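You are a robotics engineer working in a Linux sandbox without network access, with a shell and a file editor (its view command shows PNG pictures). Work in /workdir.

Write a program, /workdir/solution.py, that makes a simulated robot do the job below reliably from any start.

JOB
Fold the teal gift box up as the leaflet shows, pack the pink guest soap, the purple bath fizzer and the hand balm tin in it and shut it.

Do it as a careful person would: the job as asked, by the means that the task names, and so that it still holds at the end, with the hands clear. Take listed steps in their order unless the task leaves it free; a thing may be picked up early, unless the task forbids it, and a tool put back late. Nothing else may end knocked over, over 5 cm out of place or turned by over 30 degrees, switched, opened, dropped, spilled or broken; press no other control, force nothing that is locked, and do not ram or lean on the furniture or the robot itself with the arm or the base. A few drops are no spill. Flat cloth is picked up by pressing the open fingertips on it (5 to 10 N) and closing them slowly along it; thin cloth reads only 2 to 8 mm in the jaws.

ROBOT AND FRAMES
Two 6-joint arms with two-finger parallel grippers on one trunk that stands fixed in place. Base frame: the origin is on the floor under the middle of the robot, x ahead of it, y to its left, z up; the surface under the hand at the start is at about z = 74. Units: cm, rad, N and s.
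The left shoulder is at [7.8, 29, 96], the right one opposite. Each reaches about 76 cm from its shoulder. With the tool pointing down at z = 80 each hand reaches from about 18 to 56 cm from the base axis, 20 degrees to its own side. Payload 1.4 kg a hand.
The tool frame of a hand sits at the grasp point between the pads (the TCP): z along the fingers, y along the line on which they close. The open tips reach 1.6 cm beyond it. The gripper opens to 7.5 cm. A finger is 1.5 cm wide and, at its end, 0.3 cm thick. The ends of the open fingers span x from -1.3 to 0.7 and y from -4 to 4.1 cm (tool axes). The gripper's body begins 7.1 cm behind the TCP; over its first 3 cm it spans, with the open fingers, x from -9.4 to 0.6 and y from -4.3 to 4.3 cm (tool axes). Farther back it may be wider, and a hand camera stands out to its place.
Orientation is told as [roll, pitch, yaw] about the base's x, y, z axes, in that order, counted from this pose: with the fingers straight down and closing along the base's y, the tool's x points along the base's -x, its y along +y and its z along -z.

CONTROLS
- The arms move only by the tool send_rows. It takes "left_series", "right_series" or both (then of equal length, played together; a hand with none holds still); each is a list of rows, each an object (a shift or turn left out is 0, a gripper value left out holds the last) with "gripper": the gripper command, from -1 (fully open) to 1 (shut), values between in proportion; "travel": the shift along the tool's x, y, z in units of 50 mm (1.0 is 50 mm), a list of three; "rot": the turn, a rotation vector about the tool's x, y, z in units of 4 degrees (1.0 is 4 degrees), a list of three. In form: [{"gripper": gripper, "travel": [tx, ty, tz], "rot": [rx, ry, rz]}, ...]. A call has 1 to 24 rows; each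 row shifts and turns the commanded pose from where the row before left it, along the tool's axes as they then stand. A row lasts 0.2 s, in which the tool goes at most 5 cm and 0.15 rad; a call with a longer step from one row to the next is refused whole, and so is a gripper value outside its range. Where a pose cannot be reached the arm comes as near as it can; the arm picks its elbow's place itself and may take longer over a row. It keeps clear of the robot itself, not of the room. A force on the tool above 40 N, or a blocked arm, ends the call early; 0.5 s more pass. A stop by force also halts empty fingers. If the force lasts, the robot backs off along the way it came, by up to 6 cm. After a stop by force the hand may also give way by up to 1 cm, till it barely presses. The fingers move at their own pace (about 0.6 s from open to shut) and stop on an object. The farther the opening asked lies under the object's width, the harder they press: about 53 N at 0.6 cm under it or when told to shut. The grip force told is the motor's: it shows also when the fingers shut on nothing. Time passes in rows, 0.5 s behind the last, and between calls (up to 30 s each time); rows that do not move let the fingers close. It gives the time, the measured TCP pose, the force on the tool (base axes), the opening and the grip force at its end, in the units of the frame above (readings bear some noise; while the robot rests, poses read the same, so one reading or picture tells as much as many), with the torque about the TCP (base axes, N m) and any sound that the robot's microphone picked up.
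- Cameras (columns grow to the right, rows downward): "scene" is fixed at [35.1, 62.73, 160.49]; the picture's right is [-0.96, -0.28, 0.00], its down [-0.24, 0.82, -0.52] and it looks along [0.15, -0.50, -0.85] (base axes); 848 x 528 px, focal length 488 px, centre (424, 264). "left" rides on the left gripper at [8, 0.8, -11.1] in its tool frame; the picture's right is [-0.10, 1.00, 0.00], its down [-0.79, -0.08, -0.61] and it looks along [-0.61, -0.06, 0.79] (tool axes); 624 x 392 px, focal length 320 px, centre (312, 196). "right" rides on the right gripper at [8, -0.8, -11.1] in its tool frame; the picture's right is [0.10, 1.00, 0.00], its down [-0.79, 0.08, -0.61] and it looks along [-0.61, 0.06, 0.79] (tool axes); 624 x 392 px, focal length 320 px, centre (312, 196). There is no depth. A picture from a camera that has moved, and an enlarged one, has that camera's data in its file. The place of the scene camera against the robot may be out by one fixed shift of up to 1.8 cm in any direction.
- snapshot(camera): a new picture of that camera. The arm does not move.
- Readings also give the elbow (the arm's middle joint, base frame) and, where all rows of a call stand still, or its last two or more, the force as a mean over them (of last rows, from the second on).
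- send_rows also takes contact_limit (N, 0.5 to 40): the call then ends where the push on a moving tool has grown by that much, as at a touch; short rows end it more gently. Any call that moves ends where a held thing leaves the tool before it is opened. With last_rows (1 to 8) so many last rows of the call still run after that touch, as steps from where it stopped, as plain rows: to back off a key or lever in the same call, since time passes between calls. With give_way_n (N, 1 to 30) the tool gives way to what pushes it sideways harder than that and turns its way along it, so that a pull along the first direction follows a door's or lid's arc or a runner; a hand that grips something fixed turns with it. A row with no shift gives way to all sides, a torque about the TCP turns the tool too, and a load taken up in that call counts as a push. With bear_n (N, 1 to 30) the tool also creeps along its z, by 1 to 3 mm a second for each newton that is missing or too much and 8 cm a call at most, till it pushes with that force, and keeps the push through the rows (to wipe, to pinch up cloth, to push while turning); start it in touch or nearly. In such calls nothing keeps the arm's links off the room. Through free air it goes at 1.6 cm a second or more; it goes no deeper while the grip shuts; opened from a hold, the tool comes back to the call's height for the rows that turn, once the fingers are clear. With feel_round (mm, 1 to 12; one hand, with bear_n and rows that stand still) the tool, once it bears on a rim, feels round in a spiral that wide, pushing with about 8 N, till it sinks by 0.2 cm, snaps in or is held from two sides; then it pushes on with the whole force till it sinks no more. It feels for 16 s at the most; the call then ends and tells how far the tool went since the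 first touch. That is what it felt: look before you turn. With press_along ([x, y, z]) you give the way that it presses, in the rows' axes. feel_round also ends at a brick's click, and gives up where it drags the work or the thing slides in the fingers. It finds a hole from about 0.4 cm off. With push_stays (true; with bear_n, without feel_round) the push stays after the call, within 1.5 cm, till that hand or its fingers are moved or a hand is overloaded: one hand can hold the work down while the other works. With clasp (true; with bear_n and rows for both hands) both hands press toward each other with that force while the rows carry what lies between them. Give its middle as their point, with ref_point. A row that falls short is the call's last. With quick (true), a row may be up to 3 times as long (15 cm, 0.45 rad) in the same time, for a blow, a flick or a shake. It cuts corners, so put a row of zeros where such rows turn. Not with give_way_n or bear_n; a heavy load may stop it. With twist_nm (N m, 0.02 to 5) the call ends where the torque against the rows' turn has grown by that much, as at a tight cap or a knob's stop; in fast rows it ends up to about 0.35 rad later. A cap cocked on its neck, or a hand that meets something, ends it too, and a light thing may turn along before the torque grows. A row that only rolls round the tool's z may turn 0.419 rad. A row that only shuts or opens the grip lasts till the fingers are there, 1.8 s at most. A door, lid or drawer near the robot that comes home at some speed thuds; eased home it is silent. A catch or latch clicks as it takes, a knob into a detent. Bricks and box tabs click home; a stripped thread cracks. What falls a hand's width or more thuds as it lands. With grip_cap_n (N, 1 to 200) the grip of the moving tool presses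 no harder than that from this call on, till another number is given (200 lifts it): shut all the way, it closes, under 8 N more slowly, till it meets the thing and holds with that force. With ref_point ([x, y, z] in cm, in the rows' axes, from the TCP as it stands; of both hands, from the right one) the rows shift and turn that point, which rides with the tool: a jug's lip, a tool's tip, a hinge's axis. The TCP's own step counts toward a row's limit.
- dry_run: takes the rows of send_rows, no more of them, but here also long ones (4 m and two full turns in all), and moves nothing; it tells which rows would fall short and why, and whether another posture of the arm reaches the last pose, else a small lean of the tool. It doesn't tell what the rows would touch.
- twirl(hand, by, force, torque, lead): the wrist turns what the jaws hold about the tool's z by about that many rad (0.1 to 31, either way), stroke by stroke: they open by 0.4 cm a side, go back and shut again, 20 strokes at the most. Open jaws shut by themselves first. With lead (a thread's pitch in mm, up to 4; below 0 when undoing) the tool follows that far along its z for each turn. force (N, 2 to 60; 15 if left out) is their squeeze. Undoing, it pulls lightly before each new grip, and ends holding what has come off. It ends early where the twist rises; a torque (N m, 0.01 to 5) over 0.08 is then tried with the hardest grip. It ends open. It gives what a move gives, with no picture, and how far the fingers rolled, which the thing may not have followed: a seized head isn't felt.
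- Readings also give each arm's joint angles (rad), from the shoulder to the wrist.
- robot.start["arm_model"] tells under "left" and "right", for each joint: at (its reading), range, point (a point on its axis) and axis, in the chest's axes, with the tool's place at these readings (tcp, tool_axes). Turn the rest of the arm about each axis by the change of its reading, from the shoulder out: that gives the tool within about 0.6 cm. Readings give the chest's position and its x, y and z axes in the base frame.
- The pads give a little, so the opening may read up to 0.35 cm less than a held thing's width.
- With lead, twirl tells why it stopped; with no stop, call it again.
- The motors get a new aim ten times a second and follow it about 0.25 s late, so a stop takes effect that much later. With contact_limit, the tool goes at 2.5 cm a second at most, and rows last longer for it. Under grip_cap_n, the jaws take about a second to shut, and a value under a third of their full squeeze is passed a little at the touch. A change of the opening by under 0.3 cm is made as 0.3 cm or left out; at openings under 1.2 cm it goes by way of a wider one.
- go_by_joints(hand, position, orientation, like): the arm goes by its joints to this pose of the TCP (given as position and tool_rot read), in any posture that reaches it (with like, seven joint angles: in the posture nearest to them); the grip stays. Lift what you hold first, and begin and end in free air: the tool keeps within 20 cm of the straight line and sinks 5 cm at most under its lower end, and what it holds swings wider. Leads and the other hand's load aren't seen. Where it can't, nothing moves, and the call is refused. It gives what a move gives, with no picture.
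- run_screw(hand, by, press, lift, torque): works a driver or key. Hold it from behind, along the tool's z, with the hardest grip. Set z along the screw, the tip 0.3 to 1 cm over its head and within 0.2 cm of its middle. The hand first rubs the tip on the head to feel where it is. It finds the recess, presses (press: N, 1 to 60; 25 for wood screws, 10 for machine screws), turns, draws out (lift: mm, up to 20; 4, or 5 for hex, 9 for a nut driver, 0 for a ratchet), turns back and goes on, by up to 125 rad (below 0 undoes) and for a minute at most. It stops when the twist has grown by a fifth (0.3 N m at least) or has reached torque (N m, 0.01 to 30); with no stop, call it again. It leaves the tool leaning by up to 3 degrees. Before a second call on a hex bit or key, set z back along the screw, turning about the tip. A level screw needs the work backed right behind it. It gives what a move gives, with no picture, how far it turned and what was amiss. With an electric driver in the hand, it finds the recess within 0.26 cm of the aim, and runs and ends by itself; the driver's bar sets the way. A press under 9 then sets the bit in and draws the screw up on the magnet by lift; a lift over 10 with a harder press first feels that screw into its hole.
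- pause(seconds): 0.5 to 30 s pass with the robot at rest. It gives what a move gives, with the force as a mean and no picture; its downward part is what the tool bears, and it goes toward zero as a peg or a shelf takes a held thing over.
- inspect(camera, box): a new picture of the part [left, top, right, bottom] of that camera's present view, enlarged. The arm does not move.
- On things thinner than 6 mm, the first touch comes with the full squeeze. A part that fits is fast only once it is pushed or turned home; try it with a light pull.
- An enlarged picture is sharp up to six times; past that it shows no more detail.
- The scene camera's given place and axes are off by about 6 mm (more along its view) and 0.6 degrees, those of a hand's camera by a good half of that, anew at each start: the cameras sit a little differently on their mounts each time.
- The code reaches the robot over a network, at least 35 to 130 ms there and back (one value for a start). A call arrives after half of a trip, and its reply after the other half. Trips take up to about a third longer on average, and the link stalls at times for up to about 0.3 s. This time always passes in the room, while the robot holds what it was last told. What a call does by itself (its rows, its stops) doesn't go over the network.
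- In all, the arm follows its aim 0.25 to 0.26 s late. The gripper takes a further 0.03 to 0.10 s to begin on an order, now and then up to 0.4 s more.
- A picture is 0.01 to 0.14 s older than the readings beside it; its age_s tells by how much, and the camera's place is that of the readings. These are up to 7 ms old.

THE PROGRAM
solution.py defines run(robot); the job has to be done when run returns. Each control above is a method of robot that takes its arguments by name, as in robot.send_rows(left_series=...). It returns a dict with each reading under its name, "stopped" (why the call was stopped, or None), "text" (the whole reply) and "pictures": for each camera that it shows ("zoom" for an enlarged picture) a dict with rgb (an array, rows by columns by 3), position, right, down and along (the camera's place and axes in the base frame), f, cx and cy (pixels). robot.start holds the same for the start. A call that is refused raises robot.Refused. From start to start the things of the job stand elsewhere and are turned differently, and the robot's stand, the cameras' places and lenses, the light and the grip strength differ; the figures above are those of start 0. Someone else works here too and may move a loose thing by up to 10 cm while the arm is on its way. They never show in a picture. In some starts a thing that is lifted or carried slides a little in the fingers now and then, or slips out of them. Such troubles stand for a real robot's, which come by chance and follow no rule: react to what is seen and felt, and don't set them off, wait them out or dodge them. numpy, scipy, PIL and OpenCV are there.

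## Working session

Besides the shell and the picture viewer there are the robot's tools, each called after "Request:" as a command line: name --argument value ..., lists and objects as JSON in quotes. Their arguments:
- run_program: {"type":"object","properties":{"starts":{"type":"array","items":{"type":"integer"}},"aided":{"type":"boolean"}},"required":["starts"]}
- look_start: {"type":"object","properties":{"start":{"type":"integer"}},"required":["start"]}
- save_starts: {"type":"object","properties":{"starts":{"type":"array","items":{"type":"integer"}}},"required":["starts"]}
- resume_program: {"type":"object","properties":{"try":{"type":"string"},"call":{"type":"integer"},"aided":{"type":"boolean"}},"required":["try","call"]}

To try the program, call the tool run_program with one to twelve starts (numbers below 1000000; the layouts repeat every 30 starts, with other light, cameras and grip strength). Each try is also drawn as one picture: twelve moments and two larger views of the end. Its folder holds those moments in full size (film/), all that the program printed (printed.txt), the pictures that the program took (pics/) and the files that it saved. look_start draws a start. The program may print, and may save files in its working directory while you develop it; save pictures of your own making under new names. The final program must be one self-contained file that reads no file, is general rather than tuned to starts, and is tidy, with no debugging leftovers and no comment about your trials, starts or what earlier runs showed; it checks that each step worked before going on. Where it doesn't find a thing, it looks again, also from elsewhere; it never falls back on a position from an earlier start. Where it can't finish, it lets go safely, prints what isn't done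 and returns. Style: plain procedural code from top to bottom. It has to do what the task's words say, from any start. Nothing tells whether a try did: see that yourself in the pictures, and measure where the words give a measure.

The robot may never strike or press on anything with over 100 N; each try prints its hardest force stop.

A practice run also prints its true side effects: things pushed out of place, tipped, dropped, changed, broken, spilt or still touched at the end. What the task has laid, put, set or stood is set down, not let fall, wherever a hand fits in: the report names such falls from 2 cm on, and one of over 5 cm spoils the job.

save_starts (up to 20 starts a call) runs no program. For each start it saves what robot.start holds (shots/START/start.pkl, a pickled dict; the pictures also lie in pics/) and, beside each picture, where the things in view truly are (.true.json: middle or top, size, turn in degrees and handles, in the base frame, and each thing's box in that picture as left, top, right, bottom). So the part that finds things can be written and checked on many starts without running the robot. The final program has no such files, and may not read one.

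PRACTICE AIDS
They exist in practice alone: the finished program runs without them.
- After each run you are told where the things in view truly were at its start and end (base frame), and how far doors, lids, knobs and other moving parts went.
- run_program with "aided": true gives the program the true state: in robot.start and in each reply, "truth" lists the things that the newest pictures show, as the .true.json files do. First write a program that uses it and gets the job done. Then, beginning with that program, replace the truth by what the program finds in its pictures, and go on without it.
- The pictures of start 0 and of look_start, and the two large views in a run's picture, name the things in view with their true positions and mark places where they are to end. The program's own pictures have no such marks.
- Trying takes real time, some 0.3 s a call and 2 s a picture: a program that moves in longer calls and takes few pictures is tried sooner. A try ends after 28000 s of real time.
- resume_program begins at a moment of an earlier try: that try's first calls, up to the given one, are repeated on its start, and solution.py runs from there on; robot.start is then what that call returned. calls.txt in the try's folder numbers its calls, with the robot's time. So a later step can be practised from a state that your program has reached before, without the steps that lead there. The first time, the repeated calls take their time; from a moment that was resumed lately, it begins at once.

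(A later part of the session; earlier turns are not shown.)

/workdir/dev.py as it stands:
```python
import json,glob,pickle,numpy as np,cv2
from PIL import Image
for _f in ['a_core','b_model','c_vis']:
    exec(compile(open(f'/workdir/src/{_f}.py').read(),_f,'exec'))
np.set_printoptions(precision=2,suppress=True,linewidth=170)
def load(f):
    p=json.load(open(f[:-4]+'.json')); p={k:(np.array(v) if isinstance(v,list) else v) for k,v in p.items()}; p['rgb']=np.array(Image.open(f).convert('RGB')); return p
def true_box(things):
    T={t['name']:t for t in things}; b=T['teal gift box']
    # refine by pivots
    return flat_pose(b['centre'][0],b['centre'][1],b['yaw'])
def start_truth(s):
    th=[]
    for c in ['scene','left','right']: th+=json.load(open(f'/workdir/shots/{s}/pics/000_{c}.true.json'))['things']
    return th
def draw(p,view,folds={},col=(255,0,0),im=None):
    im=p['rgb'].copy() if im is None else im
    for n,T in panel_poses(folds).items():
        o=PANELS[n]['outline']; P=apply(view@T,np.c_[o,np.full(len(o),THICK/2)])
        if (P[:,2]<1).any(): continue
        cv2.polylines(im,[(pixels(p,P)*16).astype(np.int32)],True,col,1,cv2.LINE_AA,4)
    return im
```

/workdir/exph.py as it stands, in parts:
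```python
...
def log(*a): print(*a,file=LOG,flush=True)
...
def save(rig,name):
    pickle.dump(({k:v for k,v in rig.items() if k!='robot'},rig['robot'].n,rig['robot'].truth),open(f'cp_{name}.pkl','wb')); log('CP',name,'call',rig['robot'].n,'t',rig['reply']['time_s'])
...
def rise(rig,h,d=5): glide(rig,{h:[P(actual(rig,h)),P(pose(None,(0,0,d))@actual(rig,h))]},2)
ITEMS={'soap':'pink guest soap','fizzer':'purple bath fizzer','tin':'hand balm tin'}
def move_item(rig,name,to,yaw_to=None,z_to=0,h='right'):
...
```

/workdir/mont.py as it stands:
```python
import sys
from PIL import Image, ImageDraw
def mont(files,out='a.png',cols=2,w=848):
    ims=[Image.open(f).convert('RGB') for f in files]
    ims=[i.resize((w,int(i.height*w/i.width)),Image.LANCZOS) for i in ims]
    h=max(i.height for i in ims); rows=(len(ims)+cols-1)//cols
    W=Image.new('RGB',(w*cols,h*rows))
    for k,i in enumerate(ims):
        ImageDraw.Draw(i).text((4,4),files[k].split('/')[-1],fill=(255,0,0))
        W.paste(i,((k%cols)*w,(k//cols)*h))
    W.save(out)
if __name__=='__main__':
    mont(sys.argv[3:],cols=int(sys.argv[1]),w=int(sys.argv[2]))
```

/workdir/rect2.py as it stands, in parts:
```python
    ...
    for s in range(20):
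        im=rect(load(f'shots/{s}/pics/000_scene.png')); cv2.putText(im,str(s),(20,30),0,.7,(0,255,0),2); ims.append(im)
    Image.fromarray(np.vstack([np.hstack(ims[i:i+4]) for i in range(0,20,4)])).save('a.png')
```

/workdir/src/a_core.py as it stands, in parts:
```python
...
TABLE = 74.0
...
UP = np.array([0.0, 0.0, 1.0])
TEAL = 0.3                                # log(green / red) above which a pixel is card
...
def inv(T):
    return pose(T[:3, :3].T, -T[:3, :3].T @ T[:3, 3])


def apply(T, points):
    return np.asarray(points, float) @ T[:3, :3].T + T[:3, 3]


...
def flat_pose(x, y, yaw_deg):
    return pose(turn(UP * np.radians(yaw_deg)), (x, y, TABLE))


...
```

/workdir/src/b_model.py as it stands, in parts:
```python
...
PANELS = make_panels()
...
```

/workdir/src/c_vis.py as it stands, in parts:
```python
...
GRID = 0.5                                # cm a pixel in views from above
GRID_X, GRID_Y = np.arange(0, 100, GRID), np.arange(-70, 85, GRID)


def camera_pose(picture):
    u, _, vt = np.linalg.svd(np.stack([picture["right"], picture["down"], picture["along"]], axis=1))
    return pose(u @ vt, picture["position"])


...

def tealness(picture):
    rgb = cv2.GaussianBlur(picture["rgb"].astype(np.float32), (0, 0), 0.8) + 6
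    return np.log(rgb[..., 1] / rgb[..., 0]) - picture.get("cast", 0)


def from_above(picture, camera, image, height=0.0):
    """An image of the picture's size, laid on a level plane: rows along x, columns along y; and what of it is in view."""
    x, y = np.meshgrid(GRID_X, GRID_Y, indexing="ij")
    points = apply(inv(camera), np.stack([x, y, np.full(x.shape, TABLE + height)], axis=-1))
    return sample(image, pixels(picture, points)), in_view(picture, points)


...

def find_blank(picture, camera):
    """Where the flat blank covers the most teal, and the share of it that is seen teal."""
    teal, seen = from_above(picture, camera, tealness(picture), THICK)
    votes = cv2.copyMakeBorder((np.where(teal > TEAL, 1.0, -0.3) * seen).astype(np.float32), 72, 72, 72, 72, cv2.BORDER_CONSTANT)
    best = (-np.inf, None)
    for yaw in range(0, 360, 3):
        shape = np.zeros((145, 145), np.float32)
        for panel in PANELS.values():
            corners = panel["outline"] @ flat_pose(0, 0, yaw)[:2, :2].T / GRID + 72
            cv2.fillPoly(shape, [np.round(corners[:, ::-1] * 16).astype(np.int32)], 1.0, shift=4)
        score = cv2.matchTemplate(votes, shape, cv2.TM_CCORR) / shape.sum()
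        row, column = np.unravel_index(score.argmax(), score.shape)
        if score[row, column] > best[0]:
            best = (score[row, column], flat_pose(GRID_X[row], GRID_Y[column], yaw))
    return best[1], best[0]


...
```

View /workdir/b.png

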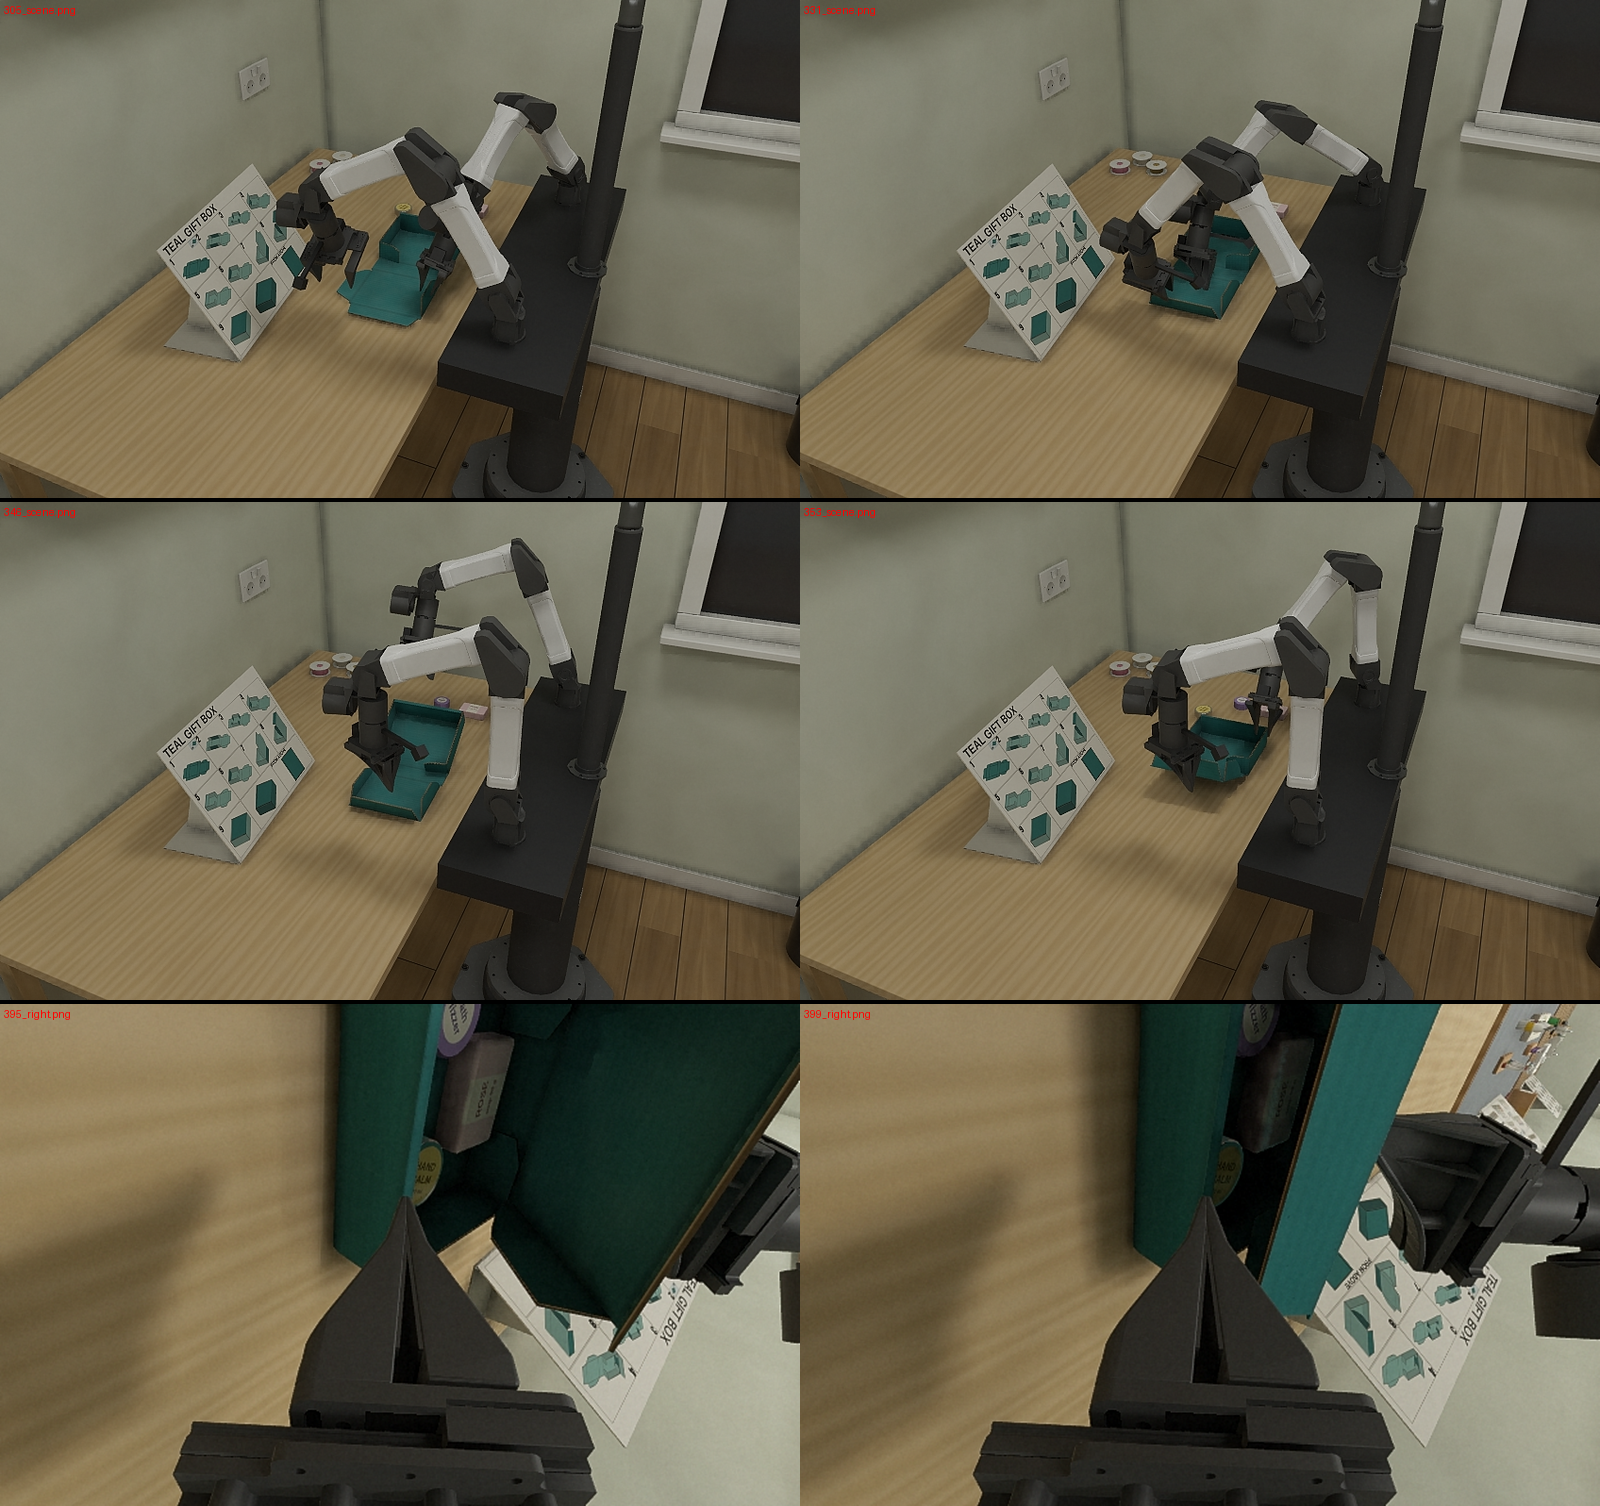

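```bash
cd /workdir; cat > t.py <<'E'
from dev import *
tiles=[]
for s in range(20):
    p=load(f'shots/{s}/pics/000_scene.png'); C=camera_pose(p)
    im,seen=from_above(p,C,p['rgb']); im=np.ascontiguousarray(im*seen[...,None])
    P=lambda x,y:(int((y+70)*2),int(x*2))
    for x in (20,40,60): cv2.line(im,P(x,-70),P(x,85),(255,255,255) if x!=40 else (255,0,0),1)
    for y in (-30,0,30): cv2.line(im,P(0,y),P(100,y),(255,255,255),1)
    T={t['name']:t for t in start_truth(s)}
    for n,c in (('pink guest soap',(255,0,255)),('purple bath fizzer',(0,0,255)),('hand balm tin',(255,255,0))):
        if n in T: cv2.circle(im,P(*T[n]['centre'][:2]),6,c,1)
    B=true_box(T.values())
    for pn in PANELS.values(): cv2.polylines(im,[np.array([P(*apply(B,(*o,0))[:2]) for o in pn['outline']])],True,(0,255,255),1)
    im=np.ascontiguousarray(im[::-1,::-1][10:180,10:300]); cv2.putText(im,str(s),(4,16),0,.6,(255,0,0),2); tiles.append(im)
Image.fromarray(cv2.resize(np.vstack([np.hstack(tiles[i:i+4]) for i in range(0,20,4)]),None,fx=1.4,fy=1.4)).save('a.png')
E
python3 t.py; sed -n '/def hand_cloud/,/^CL=/p' design.py; python3 - <<'E'
import pickle,numpy as np
s=pickle.load(open('/workdir/shots/0/start.pkl','rb')); print(np.round(s['arm_model']['left']['range'],2).tolist()); print(np.round(s['arm_model']['left']['point'],1).tolist(), s['arm_model']['left']['tcp'])
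import json
print(json.dumps([t for t in json.load(open('/workdir/shots/0/pics/000_scene.true.json'))['things'] if 'now' not in t])[:1500])
E
```

```text
def hand_cloud(w):
    pts=[]
    for z in np.arange(1.6,-7.2,-0.6):
        xlo=np.interp(-z,[-1.6,3.2,4.5,5.5,8],[-0.5,-5,-8,-9.4,-9.4])
        t=np.interp(-z,[-1.6,1.5,5.6,7],[0.2,0.7,2.4,4.3])
        for x in np.linspace(xlo,0.6,max(2,int((0.6-xlo)/0.8))):
            for s in (1,-1):
                pts.append((x,s*min(4.5,max(t,w/2+min(t,0.9))),z)); pts.append((x,s*w/2,z))
    for z in (-7.1,-8.6,-10.1):
        for x in np.linspace(-9.4,0.6,9):
            for y in np.linspace(-4.3,4.3,7): pts.append((x,y,z))
    for z in np.arange(-10,-24,-1.5):
        for a in np.arange(0,6.28,0.5): pts.append((-4.4+3.3*np.cos(a),3.3*np.sin(a),z))
    for x in (6.5,8,9.7):
        for y in (-2.1,0,2.1):
            for z in (-10.3,-12,-13.8): pts.append((x,y,z))
    for x in np.arange(0,7,1.2):
        for y in (-1.5,1.5): pts.append((x,y,-13.5))
    return np.array(pts)
CL={}
[[-2.58, 3.02], [-1.54, 2.06], [0.0, 0.0], [0.03, 3.05], [-1.54, 1.54], [0.03, 3.11], [-2.06, 2.06]]
[[6.0, 30.0, -4.1], [7.8, 29.0, 0.0], [7.8, 29.0, 0.0], [12.5, 26.5, 25.8], [34.5, 14.6, 28.9], [38.0, 12.7, 21.5], [34.5, 14.6, 17.9]] [30.21, 14.6, 4.82]
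[{"name": "teal gift box", "centre": [43.5, 18.0, 74.1], "size": [19.3, 16.3, 0.3], "yaw": -11.0, "tilt": 0, "foot_top_z": [74.0, 74.3], "box": [391, 249, 514, 353]}, {"name": "pink guest soap", "centre": [41.5, -5.8, 75.2], "size": [7.8, 5.0, 2.4], "yaw": 159.0, "tilt": 0, "foot_top_z": [74.0, 76.4], "box": [469, 189, 502, 223]}, {"name": "teal gift box inside", "top": [43.5, 18.2, 74.3], "size": [16.6, 12.6], "yaw": -11.0}, {"name": "purple bath fizzer", "centre": [43.3, -21.9, 75.1], "size": [4.8, 4.8, 2.2], "yaw": -155.0, "tilt": 0, "foot_top_z": [74.0, 76.2], "box": [486, 143, 502, 164]}, {"name": "hand balm tin", "centre": [57.3, -14.0, 75.0], "size": [5.2, 5.2, 2.0], "yaw": -154.0, "tilt": 0, "foot_top_z": [74.0, 76.0], "box": [420, 155, 442, 177]}]
```

View /workdir/a.png

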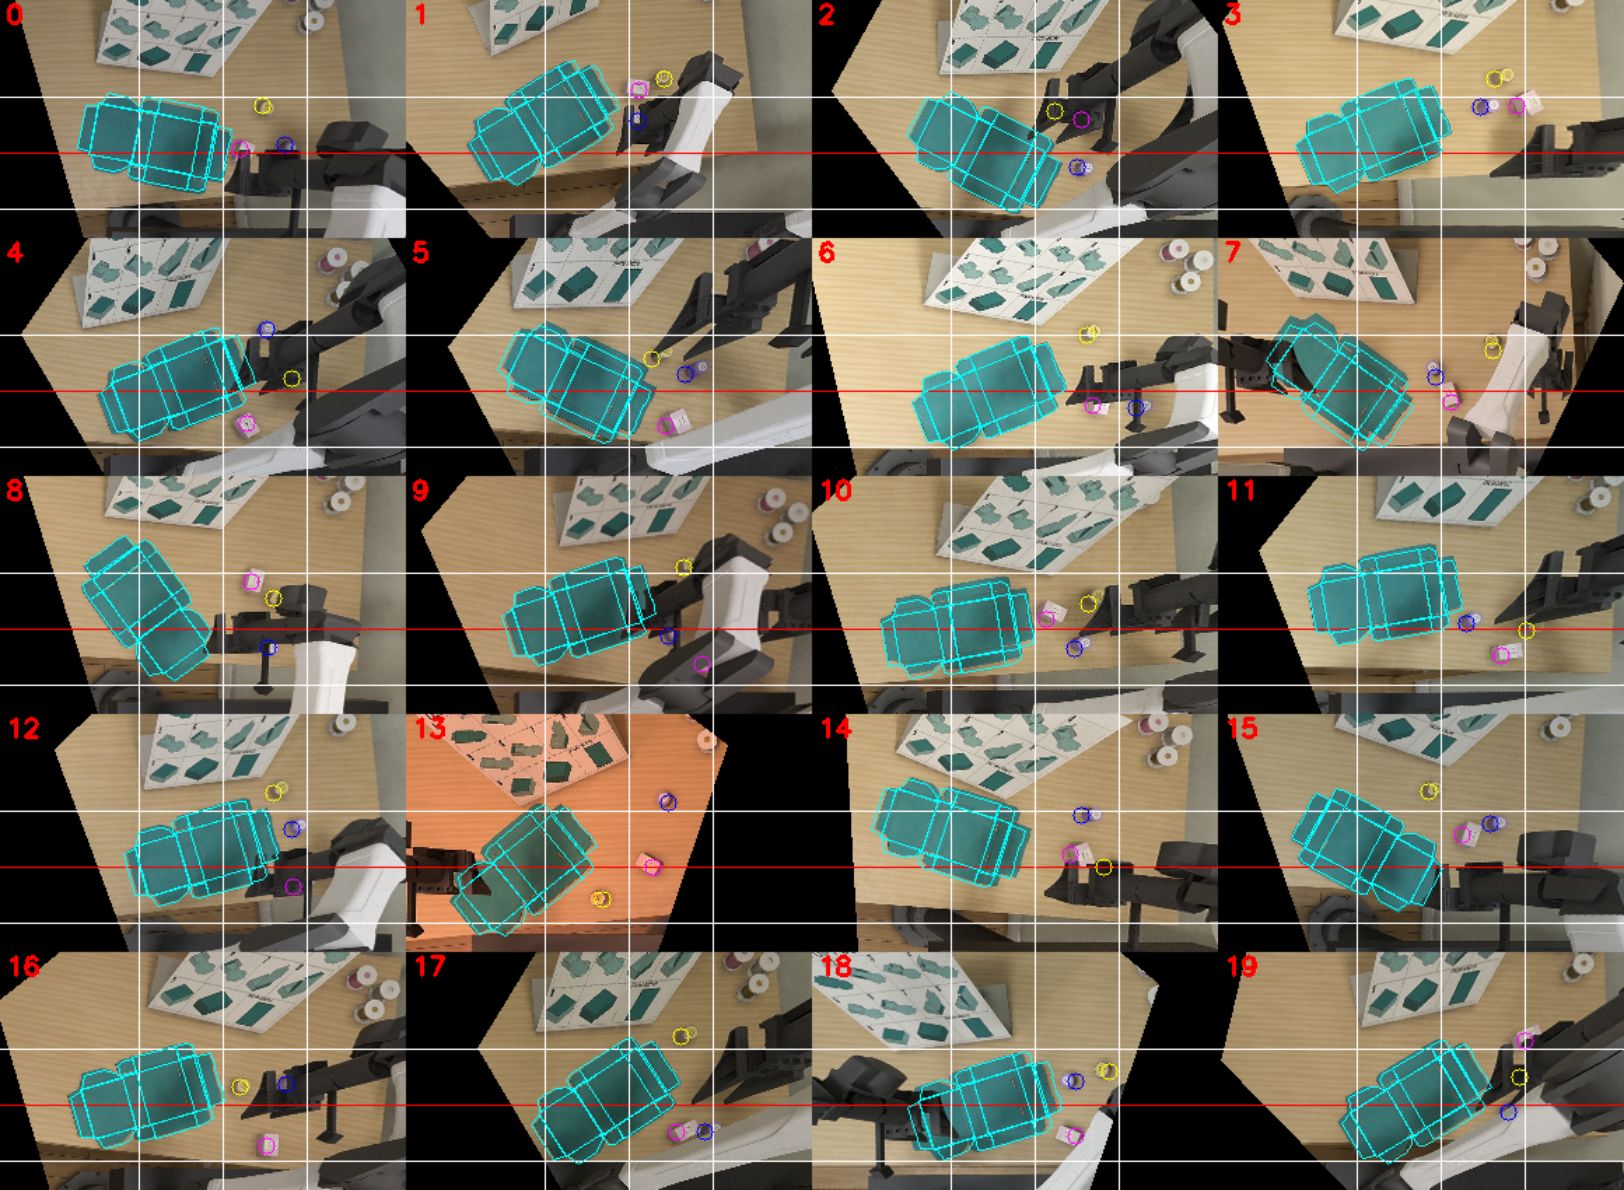

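Request:
save_starts --starts '[30,31,32,33,34,35,36,37,38,39,40,41,42,43,44,45,46,47,49,73]'

```text
shots/30: start.pkl, pics/000_scene.true.json, pics/000_right.true.json, pics/000_left.true.json
shots/31: start.pkl, pics/000_scene.true.json, pics/000_right.true.json, pics/000_left.true.json
shots/32: start.pkl, pics/000_scene.true.json, pics/000_right.true.json, pics/000_left.true.json
shots/33: start.pkl, pics/000_scene.true.json, pics/000_right.true.json, pics/000_left.true.json
shots/34: start.pkl, pics/000_scene.true.json, pics/000_right.true.json, pics/000_left.true.json
shots/35: start.pkl, pics/000_scene.true.json, pics/000_right.true.json, pics/000_left.true.json
shots/36: start.pkl, pics/000_scene.true.json, pics/000_right.true.json, pics/000_left.true.json
shots/37: start.pkl, pics/000_scene.true.json, pics/000_right.true.json, pics/000_left.true.json
shots/38: start.pkl, pics/000_scene.true.json, pics/000_right.true.json, pics/000_left.true.json
shots/39: start.pkl, pics/000_scene.true.json, pics/000_right.true.json, pics/000_left.true.json
shots/40: start.pkl, pics/000_scene.true.json, pics/000_right.true.json, pics/000_left.true.json
shots/41: start.pkl, pics/000_scene.true.json, pics/000_right.true.json, pics/000_left.true.json
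shots/42: start.pkl, pics/000_scene.true.json, pics/000_right.true.json, pics/000_left.true.json
shots/43: start.pkl, pics/000_scene.true.json, pics/000_right.true.json, pics/000_left.true.json
shots/44: start.pkl, pics/000_scene.true.json, pics/000_right.true.json, pics/000_left.true.json
shots/45: start.pkl, pics/000_scene.true.json, pics/000_right.true.json, pics/000_left.true.json
shots/46: start.pkl, pics/000_scene.true.json, pics/000_right.true.json, pics/000_left.true.json
shots/47: start.pkl, pics/000_scene.true.json, pics/000_right.true.json, pics/000_left.true.json
shots/49: start.pkl, pics/000_scene.true.json, pics/000_right.true.json, pics/000_left.true.json
shots/73: start.pkl, pics/000_scene.true.json, pics/000_right.true.json, pics/000_left.true.json
```

```bash
cd /workdir; df -h . | tail -1; du -sh runs; mkdir -p old; cp -r src old/src_exp; cp exph.py exp.py old/; ls shots | tr '\n' ' '; cat runs/057_start48/printed.txt | head -20; head -5 runs/057_start48/calls.txt; tail -3 runs/057_start48/calls.txt
```

```text
/dev/vda        252G  1.9G   80G   3% /
321M	runs
0 1 10 11 12 13 14 15 16 17 18 19 2 3 30 31 32 33 34 35 36 37 38 39 4 40 41 42 43 44 45 46 47 49 5 6 7 73 8 9 1 2.4 s send_rows
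2 4.6 s send_rows
3 4.6 s snapshot
4 7.8 s send_rows
5 7.8 s snapshot
363 706.0 s pause
364 706.1 s snapshot
365 706.1 s snapshot
```

```bash
cd /workdir; python3 - <<'E'
s=open('src/c_vis.py').read()
s=s.replace('''def find_blank(''','''def log_colours(picture):
    return np.log(cv2.GaussianBlur(picture["rgb"].astype(np.float32), (0, 0), 0.8) + 6)


def wood_colour(pictures, box):
    """The colour that a camera shows round the flat blank."""
    local = apply(inv(box), GROUND)
    around = (np.abs(local[..., 0]) < 22) & (np.abs(local[..., 1] - 7) < 32)
    colours = []
    for picture in pictures:
        colour, seen = from_above(picture, picture["pose"], log_colours(picture))
        colours.append(colour[around & seen & (colour[..., 2] - colour[..., 0] < -0.2)])
    return np.median(np.concatenate(colours), axis=0)


def colour_masks(picture, wood):
    """Which pixels show the table, the card and each of the things, by their colour against the table's."""
    red, green, blue = np.moveaxis(log_colours(picture) - wood, -1, 0)
    blue = blue - red
    green = green - red - blue / 3
    return {"table": (np.abs(green) < 0.06) & (np.abs(blue) < 0.16) & (red > -1.3),
            "brown": blue < 0.16, "card": tealness(picture) > TEAL,
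            "soap": (green < -0.045) & (green > -0.22) & (blue > 0.14) & (blue < 0.48) & (red > -0.65),
            "fizzer": (green < -0.12) & (blue > 0.48), "tin": (green > 0.07) & (blue < -0.12)}


def find_blank(''')
s=s.replace('''    rgb = cv2.GaussianBlur(picture["rgb"].astype(np.float32), (0, 0), 0.8) + 6
    return np.log(rgb[..., 1] / rgb[..., 0]) - picture.get("cast", 0)''','''    colours = log_colours(picture)
    return colours[..., 1] - colours[..., 0] - picture.get("cast", 0)''')
i=s.index('def log_colours'); j=s.index('def wood_colour'); blk=s[i:j]; s=s[:i]+s[j:]; s=s.replace('def tealness',blk+'def tealness')
s=s.replace('''np.arange(-70, 85, GRID)
''','''np.arange(-70, 85, GRID)
GROUND = np.stack(np.broadcast_arrays(GRID_X[:, None], GRID_Y, TABLE), axis=-1)
''')
s=s.replace('''    x, y = np.meshgrid(GRID_X, GRID_Y, indexing="ij")
    points = apply(inv(camera), np.stack([x, y, np.full(x.shape, TABLE + height)], axis=-1))
''','''    points = apply(inv(camera), GROUND + height * UP)
''')
open('src/c_vis.py','w').write(s)
E
cat > t.py <<'E'
from dev import *
import os
tiles=[]
for s in sorted(map(int,os.listdir('shots'))):
    p=load(f'shots/{s}/pics/000_right.png'); p['pose']=camera_pose(p); B=flat_pose(45,p['position'][1]+5,0)
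    w=wood_colour([p],B); M=colour_masks(p,w); im=p['rgb']//2
    for k,c in (('brown',(90,40,0)),('table',(150,150,110)),('card',(0,120,120)),('soap',(255,0,80)),('fizzer',(80,80,255)),('tin',(255,255,0))): im[M[k]]=c
    im=cv2.resize(im,(312,196),interpolation=cv2.INTER_AREA); cv2.putText(im,f'{s} {w[1]-w[0]:.2f} {w[2]-w[0]:.2f}',(4,190),0,.5,(255,255,255),1); tiles.append(im)
Image.fromarray(np.vstack([np.hstack(tiles[i:i+5]) for i in range(0,40,5)])).save('a.png')
E
python3 t.py
```

```text
(no output)
```

View /workdir/a.png

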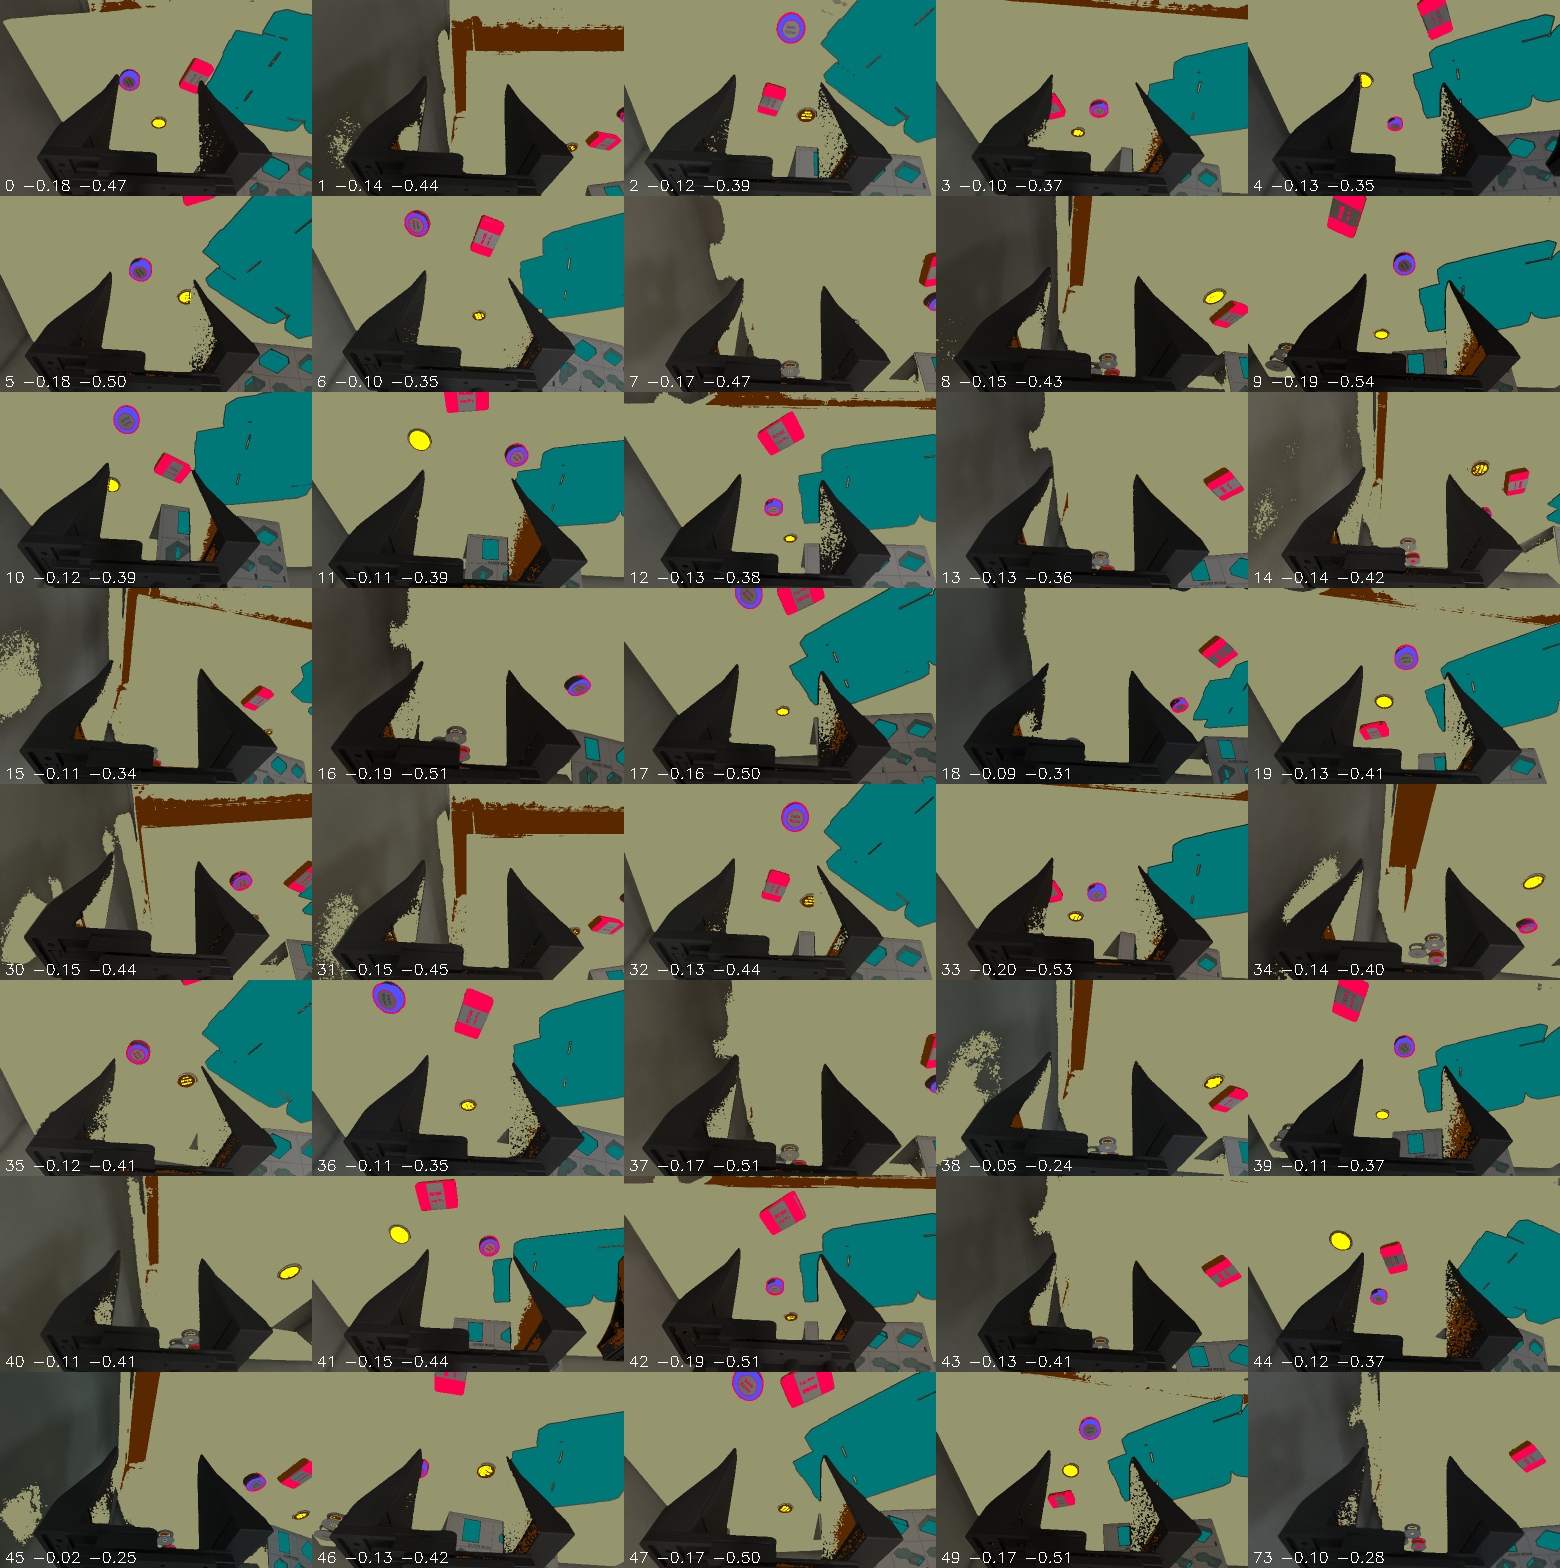

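```bash
cd /workdir; python3 mont.py 3 520 $(for s in 1 15 30 49 45 8; do echo shots/$s/pics/000_right.png; done) $(for s in 1 15 19; do echo shots/$s/pics/000_left.png; done) $(for s in 31 45 49; do echo shots/$s/pics/000_scene.png; done)
```

```text
(no output)
```

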